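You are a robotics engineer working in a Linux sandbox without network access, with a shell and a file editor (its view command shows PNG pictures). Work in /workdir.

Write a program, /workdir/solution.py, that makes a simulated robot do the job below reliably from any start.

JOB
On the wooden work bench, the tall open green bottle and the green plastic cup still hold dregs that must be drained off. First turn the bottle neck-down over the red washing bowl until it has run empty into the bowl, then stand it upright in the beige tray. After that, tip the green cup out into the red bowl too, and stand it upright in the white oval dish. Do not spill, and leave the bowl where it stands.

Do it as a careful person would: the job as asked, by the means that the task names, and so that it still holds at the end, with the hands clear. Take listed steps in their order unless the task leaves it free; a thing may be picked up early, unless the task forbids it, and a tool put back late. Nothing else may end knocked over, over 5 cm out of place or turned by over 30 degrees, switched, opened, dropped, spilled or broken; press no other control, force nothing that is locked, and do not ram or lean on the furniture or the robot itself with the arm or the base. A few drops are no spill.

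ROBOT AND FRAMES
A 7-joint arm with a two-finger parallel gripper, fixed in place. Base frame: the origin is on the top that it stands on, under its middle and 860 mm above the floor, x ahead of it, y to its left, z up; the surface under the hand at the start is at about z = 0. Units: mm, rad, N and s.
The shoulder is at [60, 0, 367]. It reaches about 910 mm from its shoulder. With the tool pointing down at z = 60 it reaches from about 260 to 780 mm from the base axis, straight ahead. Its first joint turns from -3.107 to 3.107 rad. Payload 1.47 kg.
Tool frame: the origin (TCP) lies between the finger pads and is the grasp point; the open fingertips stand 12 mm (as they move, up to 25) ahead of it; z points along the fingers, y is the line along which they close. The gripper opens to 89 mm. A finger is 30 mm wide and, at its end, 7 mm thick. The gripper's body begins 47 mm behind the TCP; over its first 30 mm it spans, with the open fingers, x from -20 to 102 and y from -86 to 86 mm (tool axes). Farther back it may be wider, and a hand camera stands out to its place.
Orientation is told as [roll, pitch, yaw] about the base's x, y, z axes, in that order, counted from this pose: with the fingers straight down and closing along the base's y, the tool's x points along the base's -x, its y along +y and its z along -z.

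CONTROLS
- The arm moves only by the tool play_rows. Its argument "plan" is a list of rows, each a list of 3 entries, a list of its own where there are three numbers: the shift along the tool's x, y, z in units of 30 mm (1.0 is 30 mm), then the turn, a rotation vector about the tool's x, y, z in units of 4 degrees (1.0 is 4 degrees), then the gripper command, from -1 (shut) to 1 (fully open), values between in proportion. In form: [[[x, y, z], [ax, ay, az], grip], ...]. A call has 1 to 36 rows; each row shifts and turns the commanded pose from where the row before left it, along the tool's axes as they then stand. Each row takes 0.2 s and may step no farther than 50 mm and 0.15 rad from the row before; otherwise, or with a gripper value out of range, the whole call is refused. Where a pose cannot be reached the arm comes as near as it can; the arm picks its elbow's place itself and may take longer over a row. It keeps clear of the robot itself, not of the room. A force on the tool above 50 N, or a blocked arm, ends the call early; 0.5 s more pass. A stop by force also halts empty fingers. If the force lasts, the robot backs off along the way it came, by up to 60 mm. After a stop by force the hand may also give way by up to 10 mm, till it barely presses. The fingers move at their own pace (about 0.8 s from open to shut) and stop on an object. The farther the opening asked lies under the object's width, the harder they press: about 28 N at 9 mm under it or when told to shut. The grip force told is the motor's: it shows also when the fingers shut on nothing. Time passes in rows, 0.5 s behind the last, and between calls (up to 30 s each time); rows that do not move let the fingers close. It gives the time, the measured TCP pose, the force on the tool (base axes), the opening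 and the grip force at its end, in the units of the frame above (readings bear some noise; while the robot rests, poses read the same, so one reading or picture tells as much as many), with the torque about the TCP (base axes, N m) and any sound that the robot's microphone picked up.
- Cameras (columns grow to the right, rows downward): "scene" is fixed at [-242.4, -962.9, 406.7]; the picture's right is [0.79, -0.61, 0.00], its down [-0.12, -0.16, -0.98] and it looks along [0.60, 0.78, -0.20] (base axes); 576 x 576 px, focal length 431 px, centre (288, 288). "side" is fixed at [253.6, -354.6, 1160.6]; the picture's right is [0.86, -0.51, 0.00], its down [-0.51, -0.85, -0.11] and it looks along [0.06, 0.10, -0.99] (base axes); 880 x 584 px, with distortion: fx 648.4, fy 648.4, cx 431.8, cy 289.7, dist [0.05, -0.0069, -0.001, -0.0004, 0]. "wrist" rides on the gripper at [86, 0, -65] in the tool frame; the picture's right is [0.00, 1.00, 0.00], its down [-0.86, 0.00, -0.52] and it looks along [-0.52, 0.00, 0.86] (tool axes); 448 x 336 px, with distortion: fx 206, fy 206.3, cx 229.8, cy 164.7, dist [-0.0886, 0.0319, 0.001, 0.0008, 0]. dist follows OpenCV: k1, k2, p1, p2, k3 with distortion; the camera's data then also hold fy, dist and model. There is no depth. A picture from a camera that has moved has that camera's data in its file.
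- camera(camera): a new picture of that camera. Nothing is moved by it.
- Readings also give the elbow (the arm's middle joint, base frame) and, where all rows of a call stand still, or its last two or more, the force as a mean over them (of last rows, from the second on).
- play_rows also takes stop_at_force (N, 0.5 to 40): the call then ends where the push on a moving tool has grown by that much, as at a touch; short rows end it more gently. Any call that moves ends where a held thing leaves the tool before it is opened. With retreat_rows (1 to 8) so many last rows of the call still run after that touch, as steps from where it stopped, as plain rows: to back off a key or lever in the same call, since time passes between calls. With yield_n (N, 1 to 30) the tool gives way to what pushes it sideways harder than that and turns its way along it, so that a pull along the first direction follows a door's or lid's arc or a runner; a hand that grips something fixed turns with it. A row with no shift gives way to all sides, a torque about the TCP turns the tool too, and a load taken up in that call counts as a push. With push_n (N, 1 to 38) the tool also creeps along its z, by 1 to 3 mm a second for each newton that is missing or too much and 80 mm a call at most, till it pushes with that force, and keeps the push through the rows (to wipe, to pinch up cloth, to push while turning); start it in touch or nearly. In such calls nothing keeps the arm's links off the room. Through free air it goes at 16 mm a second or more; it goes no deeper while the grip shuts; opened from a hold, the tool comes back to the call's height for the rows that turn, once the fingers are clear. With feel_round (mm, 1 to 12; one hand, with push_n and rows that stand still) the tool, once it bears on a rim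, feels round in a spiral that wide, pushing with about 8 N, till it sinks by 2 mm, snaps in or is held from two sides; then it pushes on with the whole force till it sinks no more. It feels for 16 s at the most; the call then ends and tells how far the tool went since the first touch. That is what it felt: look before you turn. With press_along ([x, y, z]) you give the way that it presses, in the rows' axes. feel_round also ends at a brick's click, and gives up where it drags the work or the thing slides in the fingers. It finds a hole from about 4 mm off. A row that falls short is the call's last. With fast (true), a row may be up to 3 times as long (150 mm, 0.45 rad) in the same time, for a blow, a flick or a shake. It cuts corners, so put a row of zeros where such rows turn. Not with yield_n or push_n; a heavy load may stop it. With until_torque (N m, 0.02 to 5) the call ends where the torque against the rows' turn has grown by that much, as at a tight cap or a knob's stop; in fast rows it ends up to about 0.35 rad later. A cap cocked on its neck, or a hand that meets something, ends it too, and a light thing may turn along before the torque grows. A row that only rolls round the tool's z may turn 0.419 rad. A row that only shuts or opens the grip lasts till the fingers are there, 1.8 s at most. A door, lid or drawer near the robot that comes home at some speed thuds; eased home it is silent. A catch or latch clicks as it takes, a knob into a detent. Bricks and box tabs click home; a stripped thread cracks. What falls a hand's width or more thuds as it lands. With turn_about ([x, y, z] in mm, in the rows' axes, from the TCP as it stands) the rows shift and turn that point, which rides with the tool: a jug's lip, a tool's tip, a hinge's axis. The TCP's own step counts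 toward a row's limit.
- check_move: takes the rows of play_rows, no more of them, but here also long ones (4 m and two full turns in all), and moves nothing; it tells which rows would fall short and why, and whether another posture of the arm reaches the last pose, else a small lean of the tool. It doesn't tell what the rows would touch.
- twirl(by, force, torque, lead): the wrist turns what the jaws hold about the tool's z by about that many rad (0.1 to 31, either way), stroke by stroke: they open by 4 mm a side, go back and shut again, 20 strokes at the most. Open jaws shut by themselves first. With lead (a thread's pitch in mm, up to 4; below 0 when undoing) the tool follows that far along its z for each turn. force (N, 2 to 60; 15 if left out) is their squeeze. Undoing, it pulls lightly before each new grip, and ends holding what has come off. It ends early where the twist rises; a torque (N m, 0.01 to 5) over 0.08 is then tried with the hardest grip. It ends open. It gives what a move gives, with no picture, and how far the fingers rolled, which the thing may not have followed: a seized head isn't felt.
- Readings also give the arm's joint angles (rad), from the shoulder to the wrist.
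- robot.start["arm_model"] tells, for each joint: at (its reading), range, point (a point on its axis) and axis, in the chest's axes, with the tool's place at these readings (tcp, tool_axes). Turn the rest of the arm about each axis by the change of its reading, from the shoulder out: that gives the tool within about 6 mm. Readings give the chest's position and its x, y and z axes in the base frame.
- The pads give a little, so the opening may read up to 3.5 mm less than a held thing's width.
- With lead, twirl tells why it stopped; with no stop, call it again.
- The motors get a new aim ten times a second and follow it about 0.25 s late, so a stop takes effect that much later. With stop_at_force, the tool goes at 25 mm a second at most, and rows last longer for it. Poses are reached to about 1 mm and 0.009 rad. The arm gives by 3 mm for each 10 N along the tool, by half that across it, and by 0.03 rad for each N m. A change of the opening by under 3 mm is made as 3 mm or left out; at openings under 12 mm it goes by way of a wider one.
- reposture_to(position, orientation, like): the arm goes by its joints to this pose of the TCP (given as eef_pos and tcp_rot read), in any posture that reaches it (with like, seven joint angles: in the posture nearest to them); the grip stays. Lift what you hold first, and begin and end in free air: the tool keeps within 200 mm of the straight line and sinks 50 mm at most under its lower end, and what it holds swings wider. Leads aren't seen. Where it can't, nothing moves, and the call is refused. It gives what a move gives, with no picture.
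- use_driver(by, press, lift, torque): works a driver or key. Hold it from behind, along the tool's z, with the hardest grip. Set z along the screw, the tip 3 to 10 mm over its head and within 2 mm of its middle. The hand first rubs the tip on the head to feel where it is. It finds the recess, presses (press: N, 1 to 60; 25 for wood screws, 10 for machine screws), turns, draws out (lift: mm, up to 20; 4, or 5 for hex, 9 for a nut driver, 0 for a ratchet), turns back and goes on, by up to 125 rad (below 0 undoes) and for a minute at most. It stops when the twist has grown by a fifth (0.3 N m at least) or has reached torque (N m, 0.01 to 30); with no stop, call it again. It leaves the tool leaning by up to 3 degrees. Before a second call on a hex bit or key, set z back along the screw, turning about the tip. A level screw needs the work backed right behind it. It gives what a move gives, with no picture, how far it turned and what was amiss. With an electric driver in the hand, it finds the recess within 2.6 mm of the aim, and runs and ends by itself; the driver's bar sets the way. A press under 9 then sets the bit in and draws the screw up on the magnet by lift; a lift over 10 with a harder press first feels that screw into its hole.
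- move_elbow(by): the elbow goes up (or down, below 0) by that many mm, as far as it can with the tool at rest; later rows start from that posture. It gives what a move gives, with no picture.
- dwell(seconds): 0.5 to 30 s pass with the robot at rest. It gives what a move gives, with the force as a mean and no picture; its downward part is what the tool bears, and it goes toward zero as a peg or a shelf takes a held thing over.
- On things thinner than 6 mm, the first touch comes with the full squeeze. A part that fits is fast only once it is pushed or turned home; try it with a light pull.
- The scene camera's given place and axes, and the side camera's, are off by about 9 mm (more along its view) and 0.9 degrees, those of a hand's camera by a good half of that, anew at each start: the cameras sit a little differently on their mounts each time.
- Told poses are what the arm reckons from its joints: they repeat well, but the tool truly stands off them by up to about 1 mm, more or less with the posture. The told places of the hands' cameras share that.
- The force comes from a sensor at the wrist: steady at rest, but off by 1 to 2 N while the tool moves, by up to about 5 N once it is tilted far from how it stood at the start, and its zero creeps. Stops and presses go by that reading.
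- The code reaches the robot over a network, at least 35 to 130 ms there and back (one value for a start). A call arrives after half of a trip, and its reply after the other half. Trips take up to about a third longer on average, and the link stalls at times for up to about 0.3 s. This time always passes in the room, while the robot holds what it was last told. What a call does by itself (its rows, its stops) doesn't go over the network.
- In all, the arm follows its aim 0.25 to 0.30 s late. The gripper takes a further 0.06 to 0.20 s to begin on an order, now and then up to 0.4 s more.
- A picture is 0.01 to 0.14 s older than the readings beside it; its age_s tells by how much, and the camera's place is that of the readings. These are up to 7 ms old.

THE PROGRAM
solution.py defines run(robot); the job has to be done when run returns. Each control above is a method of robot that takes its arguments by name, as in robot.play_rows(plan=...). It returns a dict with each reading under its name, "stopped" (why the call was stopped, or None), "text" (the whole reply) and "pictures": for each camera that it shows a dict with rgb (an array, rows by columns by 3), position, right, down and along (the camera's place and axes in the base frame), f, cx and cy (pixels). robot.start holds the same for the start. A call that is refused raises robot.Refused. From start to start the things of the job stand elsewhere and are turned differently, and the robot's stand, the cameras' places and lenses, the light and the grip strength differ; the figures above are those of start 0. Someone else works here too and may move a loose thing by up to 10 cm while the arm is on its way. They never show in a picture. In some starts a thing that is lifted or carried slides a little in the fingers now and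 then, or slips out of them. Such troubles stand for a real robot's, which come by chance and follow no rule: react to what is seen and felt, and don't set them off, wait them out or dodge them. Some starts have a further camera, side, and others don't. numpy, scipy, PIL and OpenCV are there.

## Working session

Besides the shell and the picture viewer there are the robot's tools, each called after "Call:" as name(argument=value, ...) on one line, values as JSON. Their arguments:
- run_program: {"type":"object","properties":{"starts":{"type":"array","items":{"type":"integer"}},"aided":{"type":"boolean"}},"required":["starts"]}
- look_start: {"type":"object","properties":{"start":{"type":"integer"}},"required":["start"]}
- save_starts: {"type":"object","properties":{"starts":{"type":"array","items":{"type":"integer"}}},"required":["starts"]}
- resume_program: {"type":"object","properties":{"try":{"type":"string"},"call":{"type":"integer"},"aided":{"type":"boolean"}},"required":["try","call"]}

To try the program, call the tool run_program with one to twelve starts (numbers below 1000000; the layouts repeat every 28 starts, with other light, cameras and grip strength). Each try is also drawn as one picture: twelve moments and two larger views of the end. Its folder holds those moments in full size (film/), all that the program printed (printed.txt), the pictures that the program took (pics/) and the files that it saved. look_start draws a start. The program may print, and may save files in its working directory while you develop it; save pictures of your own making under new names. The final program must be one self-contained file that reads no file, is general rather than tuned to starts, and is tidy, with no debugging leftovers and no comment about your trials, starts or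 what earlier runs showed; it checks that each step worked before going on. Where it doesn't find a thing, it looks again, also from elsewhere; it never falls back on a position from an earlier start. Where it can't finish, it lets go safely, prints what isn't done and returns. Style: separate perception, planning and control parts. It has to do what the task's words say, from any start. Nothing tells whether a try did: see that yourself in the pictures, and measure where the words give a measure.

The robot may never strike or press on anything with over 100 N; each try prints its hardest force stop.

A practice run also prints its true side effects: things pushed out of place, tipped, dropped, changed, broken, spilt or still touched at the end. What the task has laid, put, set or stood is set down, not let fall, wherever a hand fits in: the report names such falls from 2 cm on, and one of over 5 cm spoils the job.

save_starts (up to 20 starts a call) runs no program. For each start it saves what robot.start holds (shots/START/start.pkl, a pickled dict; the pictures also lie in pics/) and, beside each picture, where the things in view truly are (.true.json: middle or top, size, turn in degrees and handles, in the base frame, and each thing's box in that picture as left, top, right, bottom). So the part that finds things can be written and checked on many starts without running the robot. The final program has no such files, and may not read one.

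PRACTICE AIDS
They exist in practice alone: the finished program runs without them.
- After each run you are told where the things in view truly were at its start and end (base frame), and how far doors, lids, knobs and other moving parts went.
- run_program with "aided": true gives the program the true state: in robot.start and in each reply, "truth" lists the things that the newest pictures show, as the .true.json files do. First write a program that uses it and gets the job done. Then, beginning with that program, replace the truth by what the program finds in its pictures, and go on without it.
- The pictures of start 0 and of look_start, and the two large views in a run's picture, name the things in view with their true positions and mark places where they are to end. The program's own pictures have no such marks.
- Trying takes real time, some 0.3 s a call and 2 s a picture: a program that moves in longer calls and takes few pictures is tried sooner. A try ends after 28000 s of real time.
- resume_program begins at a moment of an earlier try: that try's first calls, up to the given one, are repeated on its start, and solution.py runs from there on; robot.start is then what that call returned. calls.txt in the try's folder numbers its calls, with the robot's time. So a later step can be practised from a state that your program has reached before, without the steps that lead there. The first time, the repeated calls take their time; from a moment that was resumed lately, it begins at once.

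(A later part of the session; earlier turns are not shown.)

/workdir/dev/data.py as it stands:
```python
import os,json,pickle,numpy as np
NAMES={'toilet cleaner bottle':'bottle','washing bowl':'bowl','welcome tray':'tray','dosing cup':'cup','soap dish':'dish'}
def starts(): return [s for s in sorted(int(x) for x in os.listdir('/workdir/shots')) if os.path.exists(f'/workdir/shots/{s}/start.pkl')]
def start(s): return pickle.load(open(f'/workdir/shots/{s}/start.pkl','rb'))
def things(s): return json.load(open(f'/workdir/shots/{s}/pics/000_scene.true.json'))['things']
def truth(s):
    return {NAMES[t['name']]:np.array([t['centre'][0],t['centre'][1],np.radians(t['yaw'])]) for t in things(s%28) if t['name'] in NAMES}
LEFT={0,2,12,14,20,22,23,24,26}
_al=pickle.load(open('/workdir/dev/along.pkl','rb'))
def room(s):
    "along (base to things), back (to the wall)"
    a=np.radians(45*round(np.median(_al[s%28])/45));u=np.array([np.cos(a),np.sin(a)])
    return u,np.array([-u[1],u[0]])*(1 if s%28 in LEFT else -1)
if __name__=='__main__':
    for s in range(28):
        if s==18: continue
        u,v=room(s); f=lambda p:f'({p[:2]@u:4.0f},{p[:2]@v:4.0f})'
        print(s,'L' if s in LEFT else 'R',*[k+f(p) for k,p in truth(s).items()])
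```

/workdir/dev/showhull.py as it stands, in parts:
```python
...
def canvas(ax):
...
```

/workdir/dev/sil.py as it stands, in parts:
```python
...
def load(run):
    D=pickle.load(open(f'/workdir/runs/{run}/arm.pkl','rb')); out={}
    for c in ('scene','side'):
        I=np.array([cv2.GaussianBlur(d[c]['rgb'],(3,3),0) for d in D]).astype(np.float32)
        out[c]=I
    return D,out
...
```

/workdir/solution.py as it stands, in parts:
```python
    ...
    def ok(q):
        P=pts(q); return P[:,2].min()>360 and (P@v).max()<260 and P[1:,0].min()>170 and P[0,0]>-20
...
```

```bash
mkdir -p /workdir/parts; cd /workdir/parts; cat > 1_geometry.py <<'E'
"""Drain the green bottle and the green cup into the red bowl, then put each in its place.

Parts: geometry, shapes, the arm's model, perception, planning, control and the job itself.
Lengths are in mm, angles in rad, and poses are 4 x 4 matrices in the base frame.
"""
import itertools
from dataclasses import dataclass, field, replace

import cv2
import numpy as np
from scipy import ndimage, optimize
from scipy.spatial.transform import Rotation


class Trouble(Exception):
    """A step could not be done."""


# ======================================================================================
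# Geometry
# ======================================================================================

UP = np.array([0.0, 0.0, 1.0])
FINGERS_DOWN = np.diag([-1.0, 1.0, -1.0])


def transform(rotation=np.eye(3), position=np.zeros(3)):
    """Poses from rotations and positions; leading axes broadcast."""
    rotation, position = np.asarray(rotation, float), np.asarray(position, float)
    poses = np.zeros(np.broadcast_shapes(rotation.shape[:-2], position.shape[:-1]) + (4, 4))
    poses[..., :3, :3], poses[..., :3, 3], poses[..., 3, 3] = rotation, position, 1.0
    return poses


def inverse(poses):
    back = np.swapaxes(poses[..., :3, :3], -1, -2)
    return transform(back, -(back @ poses[..., :3, 3:])[..., 0])


def apply(poses, points):
    """Points (n x 3) carried by one or many poses."""
    return points @ np.swapaxes(poses[..., :3, :3], -1, -2) + poses[..., None, :3, 3]


def shifted(poses, offset):
    return transform(position=offset) @ poses


def turn(axis, angle):
    """Rotations about the coordinate axis of that number."""
    cos, sin = np.cos(angle), np.sin(angle)
    i, j = (axis + 1) % 3, (axis + 2) % 3
    out = np.zeros(np.shape(angle) + (3, 3))
    out[..., axis, axis] = 1.0
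    out[..., i, i], out[..., i, j], out[..., j, i], out[..., j, j] = cos, -sin, sin, cos
    return out


def rotation_vector(rotations):
    r = rotations
    axis = 0.5 * np.stack([r[..., 2, 1] - r[..., 1, 2], r[..., 0, 2] - r[..., 2, 0],
                           r[..., 1, 0] - r[..., 0, 1]], -1)
    sin = np.linalg.norm(axis, axis=-1, keepdims=True)
    cos = 0.5 * (np.trace(r, axis1=-2, axis2=-1)[..., None] - 1.0)
    return axis * np.arctan2(sin, cos) / np.maximum(sin, 1e-9)


def nudged(pose, change):
    """The pose after a shift (3 numbers) and a turn (3 numbers) in its own axes."""
    return pose @ transform(cv2.Rodrigues(np.array(change[3:], float))[0], change[:3])


def blend(first, last, part):
    """The pose that lies this part of the way from one pose to another."""
    step = inverse(first) @ last
    return nudged(first, part * np.r_[step[:3, 3], rotation_vector(step[:3, :3])])


def gap(first, last):
    """Distance and angle between poses."""
    step = inverse(first) @ last
    return (np.linalg.norm(step[..., :3, 3], axis=-1),
            np.linalg.norm(rotation_vector(step[..., :3, :3]), axis=-1))


def unit(vectors):
    return vectors / np.maximum(np.linalg.norm(vectors, axis=-1, keepdims=True), 1e-9)


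def wrap(angle, period=2 * np.pi):
    return (angle + period / 2) % period - period / 2


def bearing(vectors):
    return np.arctan2(vectors[..., 1], vectors[..., 0])


def heading(angle):
    return np.stack([np.cos(angle), np.sin(angle), np.zeros(np.shape(angle))], -1)


def lean(poses):
    """Angle between a pose's z axis and the vertical."""
    return np.arccos(np.clip(poses[..., 2, 2], -1.0, 1.0))


def standing(x, y, yaw, z=0.0):
    return transform(turn(2, yaw), np.stack(np.broadcast_arrays(x, y, z), -1))


def combinations(*choices):
    """One array for each list of choices, together holding all their combinations."""
    return [grid.ravel() for grid in np.meshgrid(*choices, indexing="ij")]


E
cat > 3_arm.py <<'E'
# ======================================================================================
# The arm's model
# ======================================================================================

SHOULDER = np.array([60.0, 0.0, 367.0])
HAND_CAMERA = transform(np.array([[0, 1, 0], [-0.856, 0, -0.517], [-0.517, 0, 0.856]]).T,
                        [86.0, 0.0, -65.0])
FINGERS_SIDEWAYS = np.array([[0.0, 0.0, 1.0], [0.0, -1.0, 0.0], [1.0, 0.0, 0.0]])
FULL_OPENING = 89.0
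HAND = 7

# Capsules (link, end, end, radius). Links 1 to 6 are given in the base frame with all joints
# at zero, the hand in the tool frame.
CAPSULES = [
    (1, (60, 0, 310), (60, 68, 320), 49), (1, (60, 68, 367), (60, 68, 367), 49),
    (2, (60, 68, 420), (60, 68, 485), 49), (2, (60, 10, 490), (60, 0, 560), 48),
    (3, (70, 5, 600), (112, 22, 660), 48),
    (4, (112, -60, 660), (35, -60, 735), 49), (4, (35, -5, 735), (35, 0, 810), 47),
    (5, (35, 0, 850), (35, -44, 915), 45), (5, (35, -48, 958), (35, -48, 1002), 45),
    (6, (35, 16, 1002), (-36, 0, 1000), 49), (6, (0, 0, 1030), (-41, 0, 1045), 43),
    (6, (-41, 0, 1085), (-41, 0, 1085), 42),
    (HAND, (0, -17, -130), (0, -17, -97), 40), (HAND, (0, 17, -130), (0, 17, -97), 40),
    (HAND, (0, -32, -68), (0, 32, -68), 25), (HAND, (-38, 0, -110), (-38, 0, -88), 27),
    (HAND, (45, 0, -113), (68, 0, -98), 12), (HAND, (93, 0, -77), (93, 0, -77), 21),
    (HAND, (0, -66, -63), (0, -66, -63), 23), (HAND, (0, 66, -63), (0, 66, -63), 23),
    (HAND, (0, -53, -36), (0, -46, 2), 17), (HAND, (0, 53, -36), (0, 46, 2), 17),
]
# The stand: the plate's corners, and upright posts (x, y, radius, height).
PLATE = np.array([[-138.0, -138.0, 0.0], [142.0, 218.0, 102.0]])
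COLUMN = (60.0, 0.0, 56.0, 300.0)
MAST = (-100.0, 170.0, 40.0, 1200.0)


class Arm:
    """Kinematics and a ball model of the arm, for many postures at once."""

    def __init__(self, start):
        model = start["arm_model"]
        chest = np.array(start["chest position"]).round()
        tool = transform(Rotation.from_matrix(np.array(model["tool_axes"]).T).as_matrix(),
                         chest + model["tcp"])
        undo, twists = np.eye(4), []
        for angle, point, axis in zip(model["at"], model["point"], model["axis"]):
            point = apply(undo, (chest + point)[None])[0]
            axis = undo[:3, :3] @ unit(np.array(axis))
            twist = np.zeros((4, 4))
            twist[:3, :3], twist[:3, 3] = np.cross(np.eye(3), axis), np.cross(point, axis)
            twists.append(twist)
            undo = self._spin(twist, np.array(-angle)) @ undo
        self.twists, self.tool_at_zero = np.array(twists), undo @ tool
        self.axes = self.twists[:, [2, 0, 1], [1, 2, 0]]
        self.points = np.cross(self.axes, self.twists[:, :3, 3])
        self.range = np.array(model["range"])
        self.limits = self.range + [0.07, -0.07]
        self.limits[3] = 0.62, 3.0  # the elbow neither stretched nor quite folded
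        balls = []
        for link, first, last, radius in CAPSULES:
            count = 1 + int(np.ceil(np.linalg.norm(np.subtract(last, first)) / (1.1 * radius)))
            balls += [(link, *centre, radius) for centre in np.linspace(first, last, count)]
        balls = np.array(balls)
        self.links, self.centres, self.radii = balls[:, 0].astype(int), balls[:, 1:4], balls[:, 4]

    @staticmethod
    def _spin(twist, angles):
        angles = angles[..., None, None]
        return np.eye(4) + np.sin(angles) * twist + (1 - np.cos(angles)) * (twist @ twist)

    def frames(self, joints):
        """Poses of links 1 to 6 (against the zero posture) and of the tool."""
        frames = [self._spin(self.twists[0], joints[..., 0])]
        for i in range(1, 7):
            frames.append(frames[-1] @ self._spin(self.twists[i], joints[..., i]))
        frames[-1] = frames[-1] @ self.tool_at_zero
        return frames

    def tool(self, joints):
        return self.frames(joints)[-1]

    def balls(self, joints):
        return np.concatenate([apply(frame, self.centres[self.links == i + 1])
                               for i, frame in enumerate(self.frames(joints))], -2)

    def _error(self, tool, goals):
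        spin = rotation_vector(goals[..., :3, :3] @ np.swapaxes(tool[..., :3, :3], -1, -2))
        return np.concatenate([(goals[..., :3, 3] - tool[..., :3, 3]) / 400.0, spin], -1)

    def step(self, joints, goals, damping=1e-4):
        """The least change of the joints that takes the tool to nearby goals."""
        frames = self.frames(joints)
        carriers = np.stack([frames[0]] + frames[:-1], -3)
        axes = (carriers[..., :3, :3] @ self.axes[..., None])[..., 0]
        points = (carriers[..., :3, :3] @ self.points[..., None])[..., 0] + carriers[..., :3, 3]
        levers = frames[-1][..., None, :3, 3] - points
        columns = np.concatenate([np.cross(axes, levers) / 400.0, axes], -1)
        square = np.swapaxes(columns, -1, -2) @ columns + damping * np.eye(6)
        return (columns @ np.linalg.solve(square, self._error(frames[-1], goals)[..., None]))[..., 0]

    def reaches(self, joints, goals):
        return np.abs(self._error(self.tool(joints), goals)).max(-1) < 0.003

    def solve(self, joints, goals, rounds=30):
        """Postures for the goals, from these first guesses, and which of them succeeded."""
        for _ in range(rounds):
            step = self.step(joints, goals, 3e-3)
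            step *= np.minimum(1.0, 0.5 / (np.abs(step).max(-1, keepdims=True) + 1e-9))
            joints = np.clip(joints + step, *self.limits.T)
        return joints, self.reaches(joints, goals)

    def guesses(self, goals, random):
        """Random elbow-up postures that face the goals."""
        joints = random.uniform([-1.3, -0.7, -0.5, 1.0, -3.0, -1.4, -3.0],
                                [1.3, 1.1, 0.5, 2.6, 3.0, 2.2, 3.0], (len(goals), 7))
        joints[:, 2] -= joints[:, 0]
        joints[:, 0] += bearing(goals[:, :3, 3] - SHOULDER)
        return np.clip(joints, *self.limits.T)

    def slack(self, joints):
        """How far the joint nearest to a limit is from it."""
        return np.minimum(joints - self.limits[:, 0], self.limits[:, 1] - joints).min(-1)


E
cat > /workdir/dev/ovl.py <<'E'
exec(open('/workdir/parts/1_geometry.py').read()+open('/workdir/parts/3_arm.py').read())
import pickle,showhull as sh
from kin0 import pose
arm=Arm(pickle.load(open('/workdir/shots/1/start.pkl','rb')))
B=arm.balls(np.zeros(7));print(len(B))
ims=[]
for ax in (0,1):
    im=sh.canvas(ax)
    for c,r in zip(B,arm.radii): cv2.circle(im,(int(180+c[ax]),int(1300-c[2])),int(r),(255,255,255))
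    ims.append(im[:1050])
cv2.imwrite('/workdir/v/c.png',np.hstack(ims))
for k in (3,4,5,6):
    X=sh.G[k][sh.V[k]>.92];d=(np.linalg.norm(X[:,None]-B,axis=2)-arm.radii).min(1);print(k,np.percentile(d,[90,99,100]),X[d.argmax()])
D=pickle.load(open('/workdir/runs/006_start5/arm.pkl','rb'))
Q=np.array([d['q'] for d in D]);T=arm.tool(Q);print(np.abs(T[:,:3,3]-[d['eef'] for d in D]).max(0))
r=np.random.default_rng(0);q,ok=arm.solve(arm.guesses(T,r),T);print(ok.mean())
print(np.array([d['force'] for d in D]).round(1).tolist())
E
cd /workdir/dev; python3 ovl.py
```

```text
55
3 [-1.311  5.282 17.102] [150.  25. 605.]
4 [-6.38  -1.411  3.301] [  70.  -20. 1020.]
5 [-7.52 -0.73  7.01] [ -15.   40. 1060.]
6 [-4.093  1.435  6.124] [ -70.    0. 1185.]
[1.033 0.821 1.111]
0.625
[[-0.8, -0.9, 1.3], [0.0, -0.2, -0.4], [-0.3, -0.5, 1.0], [-0.4, -0.8, 1.3], [-0.3, -1.2, 1.2], [-0.5, -0.7, -0.2], [-0.5, -0.7, 1.3], [-0.5, -1.0, 0.5], [-0.9, -1.4, 0.4], [-0.3, 0.3, -0.5], [-0.4, -0.8, 1.4], [-0.4, -1.2, 1.0], [-0.2, 0.0, 0.1], [-0.5, -1.3, 0.7], [-0.5, -0.3, 1.0], [-0.4, -0.8, 1.1], [-0.2, -0.9, 0.9], [0.1, -0.7, 0.6], [-0.2, -0.7, 0.8], [-0.4, -0.5, 0.9], [0.0, 0.2, -0.6], [-0.3, -0.3, 0.5], [0.1, -0.7, 0.7], [-0.2, -0.7, 1.1], [-0.3, -0.9, 1.2], [-0.4, -1.1, 0.3], [-0.9, -1.4, 0.9], [-1.0, -1.5, 0.7], [-0.6, -1.0, 1.1], [-0.5, -0.1, 0.3], [-0.5, -1.3, 1.0], [-0.5, -1.2, 0.8], [-1.1, -1.2, 0.5], [-0.9, -1.6, 0.5], [-0.9, -1.1, 0.3], [-0.2, -0.3, -1.0], [-0.1, -0.7, 0.5], [-0.5, -0.6, 0.5], [-0.6, -0.7, 0.5], [-0.3, -0.6, -0.4]]
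```

View /workdir/v/c.png

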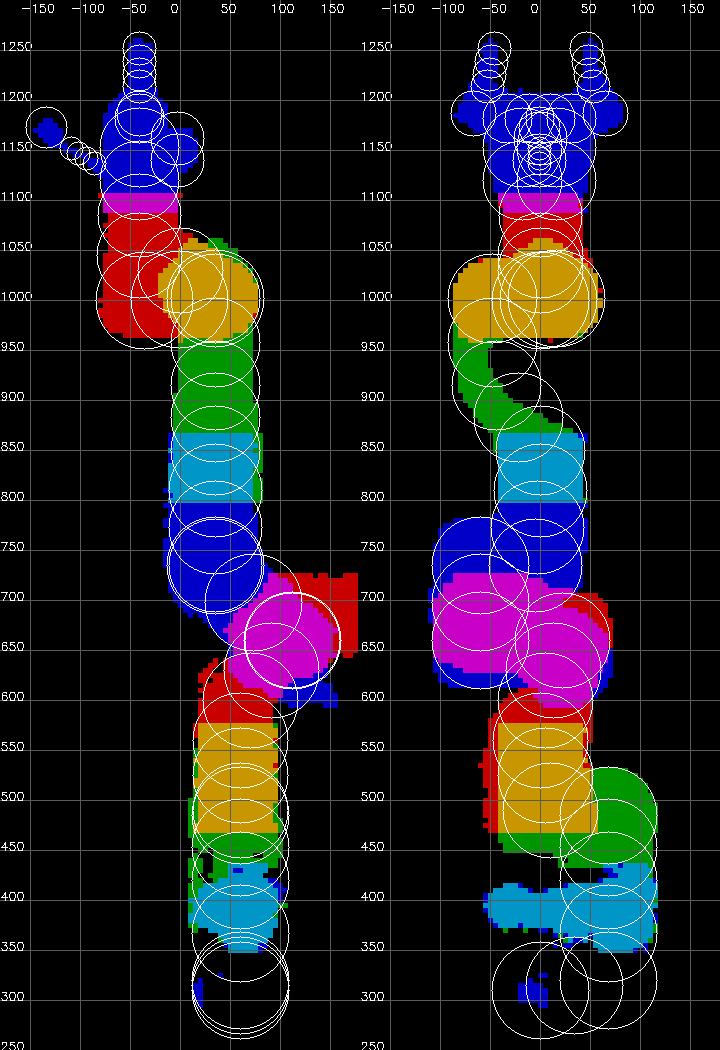

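```bash
cd /workdir/parts; cat > 2_shapes.py <<'E'
# ======================================================================================
# Shapes of the things
# ======================================================================================

@dataclass(frozen=True)
class Shape:
    """A thing in its own frame: origin under its middle, x along its length, z up."""
    colour: str
    rings: tuple        # sections (z, half length, half width, squareness), from the bottom up
    blocks: tuple       # its room: (half length, half width, corner radius, height)
    balls: tuple = ()   # its room when carried: (z, radius)
    floor: float = 0.0  # height at which something stands in it

    @property
    def height(self):
        return self.rings[-1][0]

    @property
    def round(self):
        return all(length == width for _, length, width, _ in self.rings)

    def ring(self, index, count=48, grow=0.0):
        z, length, width, squareness = self.rings[index]
        x, y, _ = heading(np.arange(count) * 2 * np.pi / count).T
        scale = (np.abs(x) ** squareness + np.abs(y) ** squareness) ** (-1 / squareness)
        return np.c_[(length + grow) * x * scale, (width + grow) * y * scale, np.full(count, z)]


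SHAPES = {
    "bottle": Shape("green",
                    ((0, 40, 31, 2.6), (6, 44, 35, 2.6), (168, 44, 35, 2.6), (185, 41, 33, 2.5),
                     (210, 31, 27, 2.3), (235, 19, 19, 2), (243, 16, 16, 2), (263, 16, 16, 2)),
                    ((45, 36, 25, 200), (34, 30, 28, 232), (19, 19, 19, 264)),
                    ((25, 48), (65, 46), (105, 46), (145, 46), (180, 44), (215, 33), (248, 23))),
    "cup": Shape("green", ((0, 27, 27, 2), (70, 35.5, 35.5, 2)), ((36, 36, 36, 71),),
                 ((21, 35), (52, 40))),
    "bowl": Shape("red", ((0, 85, 85, 2), (81, 116, 116, 2)), ((117, 117, 117, 82),)),
    "tray": Shape("beige", ((0, 104, 64, 9), (35, 110, 70, 9)), ((111, 71, 15, 36),), floor=5.0),
    "dish": Shape("white", ((30, 40, 27, 2), (53, 70, 48, 2)), ((71, 49, 45, 54),), floor=33.0),
}
TALLEST = 275.0  # nothing on the bench stands higher


@dataclass
class Scene:
    """What is known of the bench and the things on it."""
    along: np.ndarray = None  # along the bench, from the robot towards the things
    back: np.ndarray = None   # towards the wall
    things: dict = field(default_factory=dict)  # name: pose
    clutter: object = None    # everything else on the bench

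    def place(self, along, back, z=0.0):
        along, back, z = (np.asarray(part, float)[..., None] for part in (along, back, z))
        return along * self.along + back * self.back + z * UP


E
cat > 5_space.py <<'E'
# ======================================================================================
# Planning: free space and ways through it
# ======================================================================================

LEAST_ROOM = 8.0
AMPLE_ROOM = 40.0


@dataclass(frozen=True)
class Held:
    """A thing in the hand, with its pose in the tool frame."""
    name: str
    pose: np.ndarray


def carried_balls(name, poses):
    heights, radii = np.array(SHAPES[name].balls, float).T
    return apply(poses, np.outer(heights, UP)), radii


def block_distance(points, pose, block):
    """Signed distance from an upright block with rounded corners."""
    length, width, corner, height = block
    dx, dy = points[..., 0] - pose[0, 3], points[..., 1] - pose[1, 3]
    x = np.abs(dx * pose[0, 0] + dy * pose[1, 0]) - (length - corner)
    y = np.abs(dx * pose[0, 1] + dy * pose[1, 1]) - (width - corner)
    beside = np.hypot(np.maximum(x, 0), np.maximum(y, 0)) + np.minimum(np.maximum(x, y), 0) - corner
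    above = points[..., 2] - pose[2, 3] - height
    return (np.hypot(np.maximum(beside, 0), np.maximum(above, 0))
            + np.minimum(np.maximum(beside, above), 0))


class Space:
    """Tells how much room the arm, and what it carries, has in a posture."""

    def __init__(self, arm, scene):
        self.arm, self.scene = arm, scene
        middle, half = PLATE.mean(0), (PLATE[1] - PLATE[0]) / 2
        self.stand = [(standing(middle[0], middle[1], 0.0), (half[0], half[1], 0.0, PLATE[1, 2]))]
        self.stand += [(standing(x, y, 0.0), (r, r, r, top)) for x, y, r, top in (COLUMN, MAST)]
        self.outer = arm.links >= 3
        self.hand = arm.links[self.outer] == HAND
        first, second = arm.links[:, None], arm.links[None]
        camera = (second == HAND) & (arm.centres[None, :, 0] > 60)
        self.pairs = np.nonzero((second - first >= 3) | (camera & (first == 5)))

    def _back_limit(self):
        """The wall and its shelves begin somewhere behind the things."""
        depths = [pose[:3, 3] @ self.scene.back for pose in self.scene.things.values()]
        return float(np.clip(max(depths, default=0.0) + 150.0, 320.0, 390.0))

    def _from_room(self, points):
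        scene = self.scene
        back = points @ scene.back
        distances = [points[..., 2] + 5.0, self._back_limit() + AMPLE_ROOM / 2 - back, back + 620.0,
                     points @ scene.along + 320.0]
        distances += [block_distance(points, pose, block) for pose, block in self.stand]
        distances.append(scene.clutter.distance(points) if scene.clutter
                         else points[..., 2] - TALLEST)
        return np.minimum.reduce(distances)

    def _from_things(self, points, names):
        return np.minimum.reduce([np.full(points.shape[:-1], np.inf)] + [
            block_distance(points, self.scene.things[name], block)
            for name in names for block in SHAPES[name].blocks])

    def room(self, joints, touched=None, carried=None, grips=None):
        """Least clearance. The hand may touch one thing, or carry one at the poses `grips`."""
        arm = self.arm
        balls = arm.balls(joints)
        others = [name for name in self.scene.things if name not in (touched, carried)]
        points, radii = balls[..., self.outer, :], arm.radii[self.outer]
        distance = np.minimum(self._from_room(points), self._from_things(points, others))
        if touched in self.scene.things:
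            distance[..., ~self.hand] = np.minimum(
                distance[..., ~self.hand], self._from_things(points[..., ~self.hand, :], [touched]))
        room = (distance - radii).min(-1)
        apart = self._between(balls, balls) - arm.radii[:, None] - arm.radii
        room = np.minimum(room, apart[..., self.pairs[0], self.pairs[1]].min(-1))
        if carried:
            points, radii = carried_balls(carried, arm.tool(joints) @ grips)
            inner = arm.links < 6
            own = (self._between(points, balls[..., inner, :]) - arm.radii[inner]).min(-1)
            distance = np.minimum.reduce([self._from_room(points), self._from_things(points, others), own])
            room = np.minimum(room, (distance - radii).min(-1))
        return room

    @staticmethod
    def _between(first, second):
        first, second = first.astype(np.float32), second.astype(np.float32)
        squares = (first ** 2).sum(-1)[..., None] + (second ** 2).sum(-1)[..., None, :]
        return np.sqrt(np.maximum(squares - 2 * first @ np.swapaxes(second, -1, -2), 0))


def tightness(room):
    """Cost of having little room."""
    return 4.0 * np.maximum(1.0 - room / AMPLE_ROOM, 0.0) ** 2


def joint_distance(first, second):
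    return np.linalg.norm((first - second) * [1.0, 1.2, 0.8, 1.0, 0.5, 0.5, 0.3], axis=-1)


class Router:
    """Finds ways between postures, as straight lines in joint space."""

    def __init__(self, space, random):
        self.space, self.arm, self.random = space, space.arm, random

    def route(self, first, last, held=None):
        """Postures to pass through, or None. What is held stays about upright."""
        def room(joints):
            if held is None:
                return self.space.room(joints)
            upright = lean(self.arm.tool(joints) @ held.pose) < max(0.3, first_lean + 0.1)
            return np.where(upright, self.space.room(joints, None, held.name, held.pose), -100.0)

        def clear(starts, ends):
            starts, ends = (np.array(part) for part in np.broadcast_arrays(starts, ends))
            counts = 2 + np.ceil(joint_distance(starts, ends) / 0.045).astype(int)
            good = np.ones(len(starts), bool)
            for stride in (6, 1):
                line, step = np.nonzero(good[:, None] & (
                    np.arange(0, counts.max(initial=0), stride) < counts[:, None]))
                part = (step * stride / (counts[line] - 1))[:, None]
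                joints = starts[line] + part * (ends[line] - starts[line])
                need = np.minimum.reduce([np.full(len(joints), margin)] + [
                    own - 3.0 + 40.0 * joint_distance(joints, end) for end, own in tips])
                good[line[room(joints) < need]] = False
            return good

        first_lean = 0.0 if held is None else lean(self.arm.tool(first) @ held.pose)
        tips = [(end, room(end[None])[0]) for end in (first, last)]
        for margin, spread in ((30.0, 0.5), (30.0, 0.9), (22.0, 0.9), (15.0, 1.4)):
            if clear(first[None], last[None])[0]:
                return [last]
            vias = self._vias(first, last, spread, held)
            vias = vias[room(vias) > margin + 10.0]
            vias = vias[np.argsort(joint_distance(first, vias) + joint_distance(vias, last))[:160]]
            early, late = clear(first, vias), clear(vias, last)
            if (early & late).any():
                return [vias[np.argmax(early & late)], last]
            i, j = combinations(np.nonzero(early)[0], np.nonzero(late)[0])
            length = (joint_distance(first, vias[i]) + joint_distance(vias[i], vias[j])
                      + joint_distance(vias[j], last))
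            order = np.argsort(length)[:200]
            good = order[clear(vias[i[order]], vias[j[order]])]
            if len(good):
                return [vias[i[good[0]]], vias[j[good[0]]], last]
        return None

    def _vias(self, first, last, spread, held, count=900):
        """Random postures between two, and postures with the tool raised above either."""
        part = np.clip(self.random.uniform(-0.25, 1.25, (count, 1)), 0.0, 1.0)
        line = first + part * (last - first)
        scatter = spread * self.random.uniform(0.1, 1.0, (count, 1))
        vias = np.clip(line + scatter * self.random.normal(size=(count, 7)), *self.arm.limits.T)
        goals = shifted(self.arm.tool(line), [0, 0, 130] + 90 * self.random.normal(size=(count, 3)))
        if held is not None:
            axes = (goals @ held.pose)[:, :3, 2]
            righting = unit(np.cross(axes, UP)) * np.arccos(np.clip(axes[:, 2:], -1, 1))
            goals[:, :3, :3] = Rotation.from_rotvec(righting).as_matrix() @ goals[:, :3, :3]
        raised, reached = self.arm.solve(0.7 * line + 0.3 * vias, goals, 15)
        return raised[reached] if held is not None else np.r_[vias[::2], raised[reached]]

    def to_view(self, joints, target, eye, spin=None):
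        """A route to a posture in which the hand camera sees the target from near `eye`."""
        count = 1200
        eyes = eye + self.random.normal(size=(count, 3)) * self.random.uniform(5, 70, (count, 1))
        along = unit(target - eyes)
        spins = self.random.uniform(-np.pi, np.pi, count)
        right = unit(np.cross(along, heading(spins)))
        cameras = np.stack([right, np.cross(along, right), along], -1) @ turn(0, -0.17)
        goals = transform(cameras, eyes) @ inverse(HAND_CAMERA)
        guesses = self.arm.guesses(goals, self.random)
        guesses[::2] = joints
        postures, reached = self.arm.solve(guesses, goals)
        room = self.space.room(postures)
        cost = (np.linalg.norm(eyes - eye, axis=1) / 60.0 + 0.5 * joint_distance(joints, postures)
                + 2.0 * tightness(room) + 3.0 * np.maximum(0.25 - self.arm.slack(postures), 0))
        if spin is not None:
            cost += 0.8 * np.abs(wrap(spins - spin))
        usable = np.nonzero(reached & (room > 25.0))[0]
        for index in usable[np.argsort(cost[usable])[:4]]:
            route = self.route(joints, postures[index])
            if route:
                return route
        return None


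E
cat > 7_control.py <<'E'
# ======================================================================================
# Control
# ======================================================================================

class Driver:
    """Moves the robot and keeps its latest readings."""

    ROWS = 36

    def __init__(self, robot, arm):
        self.robot, self.arm = robot, arm
        self.grip = 1.0
        self._note(robot.start)

    def _note(self, reply):
        self.reply = reply
        self.joints = np.array(reply["joint angles"])
        self.opening = reply["opening"]
        self.pose = transform(Rotation.from_euler("xyz", reply["tcp_rot"]).as_matrix() @ FINGERS_DOWN,
                              reply["eef_pos"])
        return reply.get("stopped")

    def picture(self, camera):
        return self.robot.camera(camera=camera)["pictures"][camera]

    def wait(self, seconds):
        """Rests, and tells the mean force on the tool."""
        self._note(self.robot.dwell(seconds=seconds))
        return np.array(self.reply.get("mean force", self.reply["force"]))

    def set_grip(self, opening):
        self.grip = 2.0 * opening / FULL_OPENING - 1.0
        self._note(self.robot.play_rows(plan=[[[0, 0, 0], [0, 0, 0], self.grip]] * 3))

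    def follow(self, path, speed=110.0, spin=0.45, **guards):
        """Takes the tool through these poses, easing in and out. Tells why it stopped, if it did."""
        path = np.concatenate([self.pose[None], path])
        distance, angle = gap(path[:-1], path[1:])
        clock = np.r_[0.0, np.cumsum(np.maximum(distance / speed, angle / spin) / 0.2 + 1e-9)]
        calls = int(np.ceil(clock[-1] / (self.ROWS - 4)))
        for begin, end in itertools.pairwise(np.linspace(0.0, clock[-1], calls + 1)):
            rank = np.arange(1, int(np.ceil(end - begin)) + 4)
            pace = np.minimum(np.minimum(rank, rank[::-1]) / 4.0, 1.0)
            rows, last = [], self.pose
            for moment in begin + (end - begin) * np.cumsum(pace) / pace.sum():
                index = min(np.searchsorted(clock, moment), len(clock) - 1)
                part = (moment - clock[index - 1]) / (clock[index] - clock[index - 1])
                pose = blend(path[index - 1], path[index], part)
                step, last = inverse(last) @ pose, pose
                rows.append([(step[:3, 3] / 30.0).tolist(),
                             (np.degrees(rotation_vector(step[:3, :3])) / 4.0).tolist(), self.grip])
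            stopped = self._note(self.robot.play_rows(plan=rows, **guards))
            if stopped:
                return stopped
            distance, angle = gap(self.pose, last)
            if distance > 10.0 or angle > 0.06:
                return "the tool fell short"
        return None

    def travel(self, route, stride=0.7):
        """Goes by the joints, in short stages so that the arm keeps to the route."""
        for goal in route:
            first = self.joints
            stages = int(np.ceil((np.abs(goal - first) / [1, 1, 1, 1, 1.3, 1.3, 2]).max() / stride))
            for posture in np.linspace(first, goal, stages + 1)[1:]:
                tool = self.arm.tool(posture)
                angles = Rotation.from_matrix(tool[:3, :3] @ FINGERS_DOWN).as_euler("xyz")
                try:
                    stopped = self._note(self.robot.reposture_to(
                        position=tool[:3, 3].tolist(), orientation=angles.tolist(),
                        like=posture.tolist()))
                except self.robot.Refused as refusal:
                    return f"refused: {refusal}"
                if stopped:
                    return stopped
                astray = np.linalg.norm(self.arm.balls(self.joints) - self.arm.balls(posture), axis=1)
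                if astray.max() > 30.0:
                    return "the arm took another posture"
        return None


E
cat > /workdir/dev/src.py <<'E'
import glob
for _f in sorted(glob.glob('/workdir/parts/*.py')): exec(compile(open(_f).read(),_f,'exec'))
np.set_printoptions(precision=2,suppress=True,linewidth=200)
E
cat > /workdir/dev/surv.py <<'E'
import sys; sys.path.insert(0,'/workdir/dev')
from src import *
import data,pickle,time
VIEWS=[((400,70),(330,-10,540),0),((720,70),(650,30,530),np.pi/2),((520,110),(520,-300,450),None),((380,60),(620,120,500),None)]
def survey(arm,scene,q,move,shoot,rise):
    rng=np.random.default_rng(0);space=Space(arm,scene);router=Router(space,rng)
    if arm.balls(q)[:,2][arm.links==HAND].min()<TALLEST+20: q=rise()
    for t,e,spin in VIEWS:
        t0=time.time()
        route=router.to_view(q,scene.place(*t,40),scene.place(*e),None if spin is None else bearing(scene.along)+spin)
        if route is None: print('no view');continue
        print('  ',len(route),route[-1],round(float(joint_distance(q,route[-1])),1),space.room(route[-1]).round(),round(time.time()-t0,1))
        q=move(route);shoot()
def run(robot):
    T={data.NAMES[t['name']]:t['centre'] for t in robot.start['truth'] if t['name'] in data.NAMES}
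    s=min([k for k in range(28) if k!=18],key=lambda k:sum(np.abs(data.truth(k)[n][:2]-T[n][:2]).sum() for n in T))
    u,v=data.room(s);scene=Scene(np.r_[u,0],np.r_[v,0]);arm=Arm(robot.start);d=Driver(robot,arm)
    shots=[dict(cam=c,pic=p,q=d.joints,truth=robot.start['truth']) for c,p in robot.start['pictures'].items()]
    def move(route):
        r=d.travel(route); print('   ->',r,np.abs(d.joints-route[-1]).max().round(2),np.linalg.norm(arm.balls(d.joints)-arm.balls(route[-1]),axis=1).max().round(),d.reply['time_s']); return d.joints
    def shoot(c='wrist'):
        r=robot.camera(camera=c);shots.append(dict(cam=c,pic=r['pictures'][c],q=d.joints,truth=r['truth']))
    def rise():
        print(d.follow([shifted(d.pose,[0,0,340-d.pose[2,3]])]));return d.joints
    survey(arm,scene,d.joints,move,shoot,rise);shoot('scene')
    pickle.dump(dict(shots=shots,start=robot.start),open('survey.pkl','wb'))
if __name__=='__main__':
    for s in (0,1,11,12,17):
        st=data.start(s);arm=Arm(st);u,v=data.room(s);q=np.array(st['joint angles']);print(s,q)
        def rise():
            x=q
            for z in np.arange(10,160,10): x=x+arm.step(x,shifted(arm.tool(q),[0,0,z]))
            print('rise',x,Space(arm,Scene(np.r_[u,0],np.r_[v,0])).room(x));return x
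        survey(arm,Scene(np.r_[u,0],np.r_[v,0]),q,lambda r:r[-1],lambda:0,rise)
E
cd /workdir/dev; python3 surv.py
```

```text
0 [-1.68 -0.83  1.1   2.11  0.72  1.51  2.33]
   1 [-1.62 -1.22  0.1   2.63  0.57  1.46 -0.69] 1.4 38.0 0.1
   1 [-1.61  0.41  0.71  1.42  0.23  1.25 -1.6 ] 2.4 130.0 0.1
   1 [-1.88  0.17  0.36  1.67  0.5   1.47  0.04] 0.8 96.0 0.1
   1 [-1.45  0.2   0.94  1.52 -0.21  1.62  0.17] 0.7 142.0 0.1
1 [ 1.12 -0.28  0.1   2.14  0.03  1.28 -1.93]
   1 [ 0.54 -1.36  0.36  2.71  0.25  1.24 -0.12] 1.6 41.0 0.1
   1 [ 0.32  0.39  0.35  1.31  0.19  1.32 -1.64] 2.6 101.0 0.1
   1 [ 0.93  0.41  0.68  1.34 -0.58  1.75 -0.7 ] 0.8 118.0 0.1
   1 [ 0.56  0.24  0.27  1.41 -0.18  1.69  0.69] 0.7 132.0 0.1
11 [ 0.15 -1.02  0.1   3.16  0.09  1.36 -0.16]
rise [ 0.13 -1.11  0.06  2.75  0.05  1.86 -0.17] 20.21856689453125
   1 [-0.25 -1.38 -0.3   2.67 -0.59  1.41  0.2 ] 0.7 40.0 0.1
   2 [ 1.4  -0.87 -1.78  1.   -0.6   1.61 -1.42] 2.7 78.0 0.3
   1 [ 2.25 -0.74 -2.03  1.04 -0.88  2.13 -1.3 ] 0.9 109.0 0.1
   1 [ 1.68 -0.4  -2.4   1.25 -0.41  1.8   0.77] 1.0 130.0 0.1
12 [-1.73 -0.41  0.1   2.34  0.04  1.21  1.49]
   1 [-1.62 -1.22  0.1   2.63  0.57  1.46 -0.69] 1.2 38.0 0.1
   1 [-1.61  0.41  0.71  1.42  0.23  1.25 -1.6 ] 2.4 130.0 0.1
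   1 [-1.88  0.17  0.36  1.67  0.5   1.47  0.04] 0.8 96.0 0.1
   1 [-1.45  0.2   0.94  1.52 -0.21  1.62  0.17] 0.7 142.0 0.1
17 [-1.06 -0.25  0.07  1.97  0.02  1.42  2.15]
   1 [ 0.08 -1.41  0.09  2.75 -0.14  1.29  0.16] 2.1 50.0 0.1
   1 [ 0.52  0.6  -1.2   1.3   0.9   1.59 -2.03] 3.1 126.0 0.1
   1 [ 1.21  0.76 -1.24  1.13  0.31  1.88 -1.8 ] 0.8 123.0 0.1
   1 [ 0.76  0.61 -1.57  1.48  0.68  1.85 -0.88] 0.7 119.0 0.1
```

```bash
cd /workdir; cat > solution.py <<'E'
import sys; sys.path.insert(0,'/workdir/dev')
import io,contextlib
def run(robot):
    import surv
    with open('log.txt','w') as f, contextlib.redirect_stdout(f): surv.run(robot)
E
```

```text
(no output)
```

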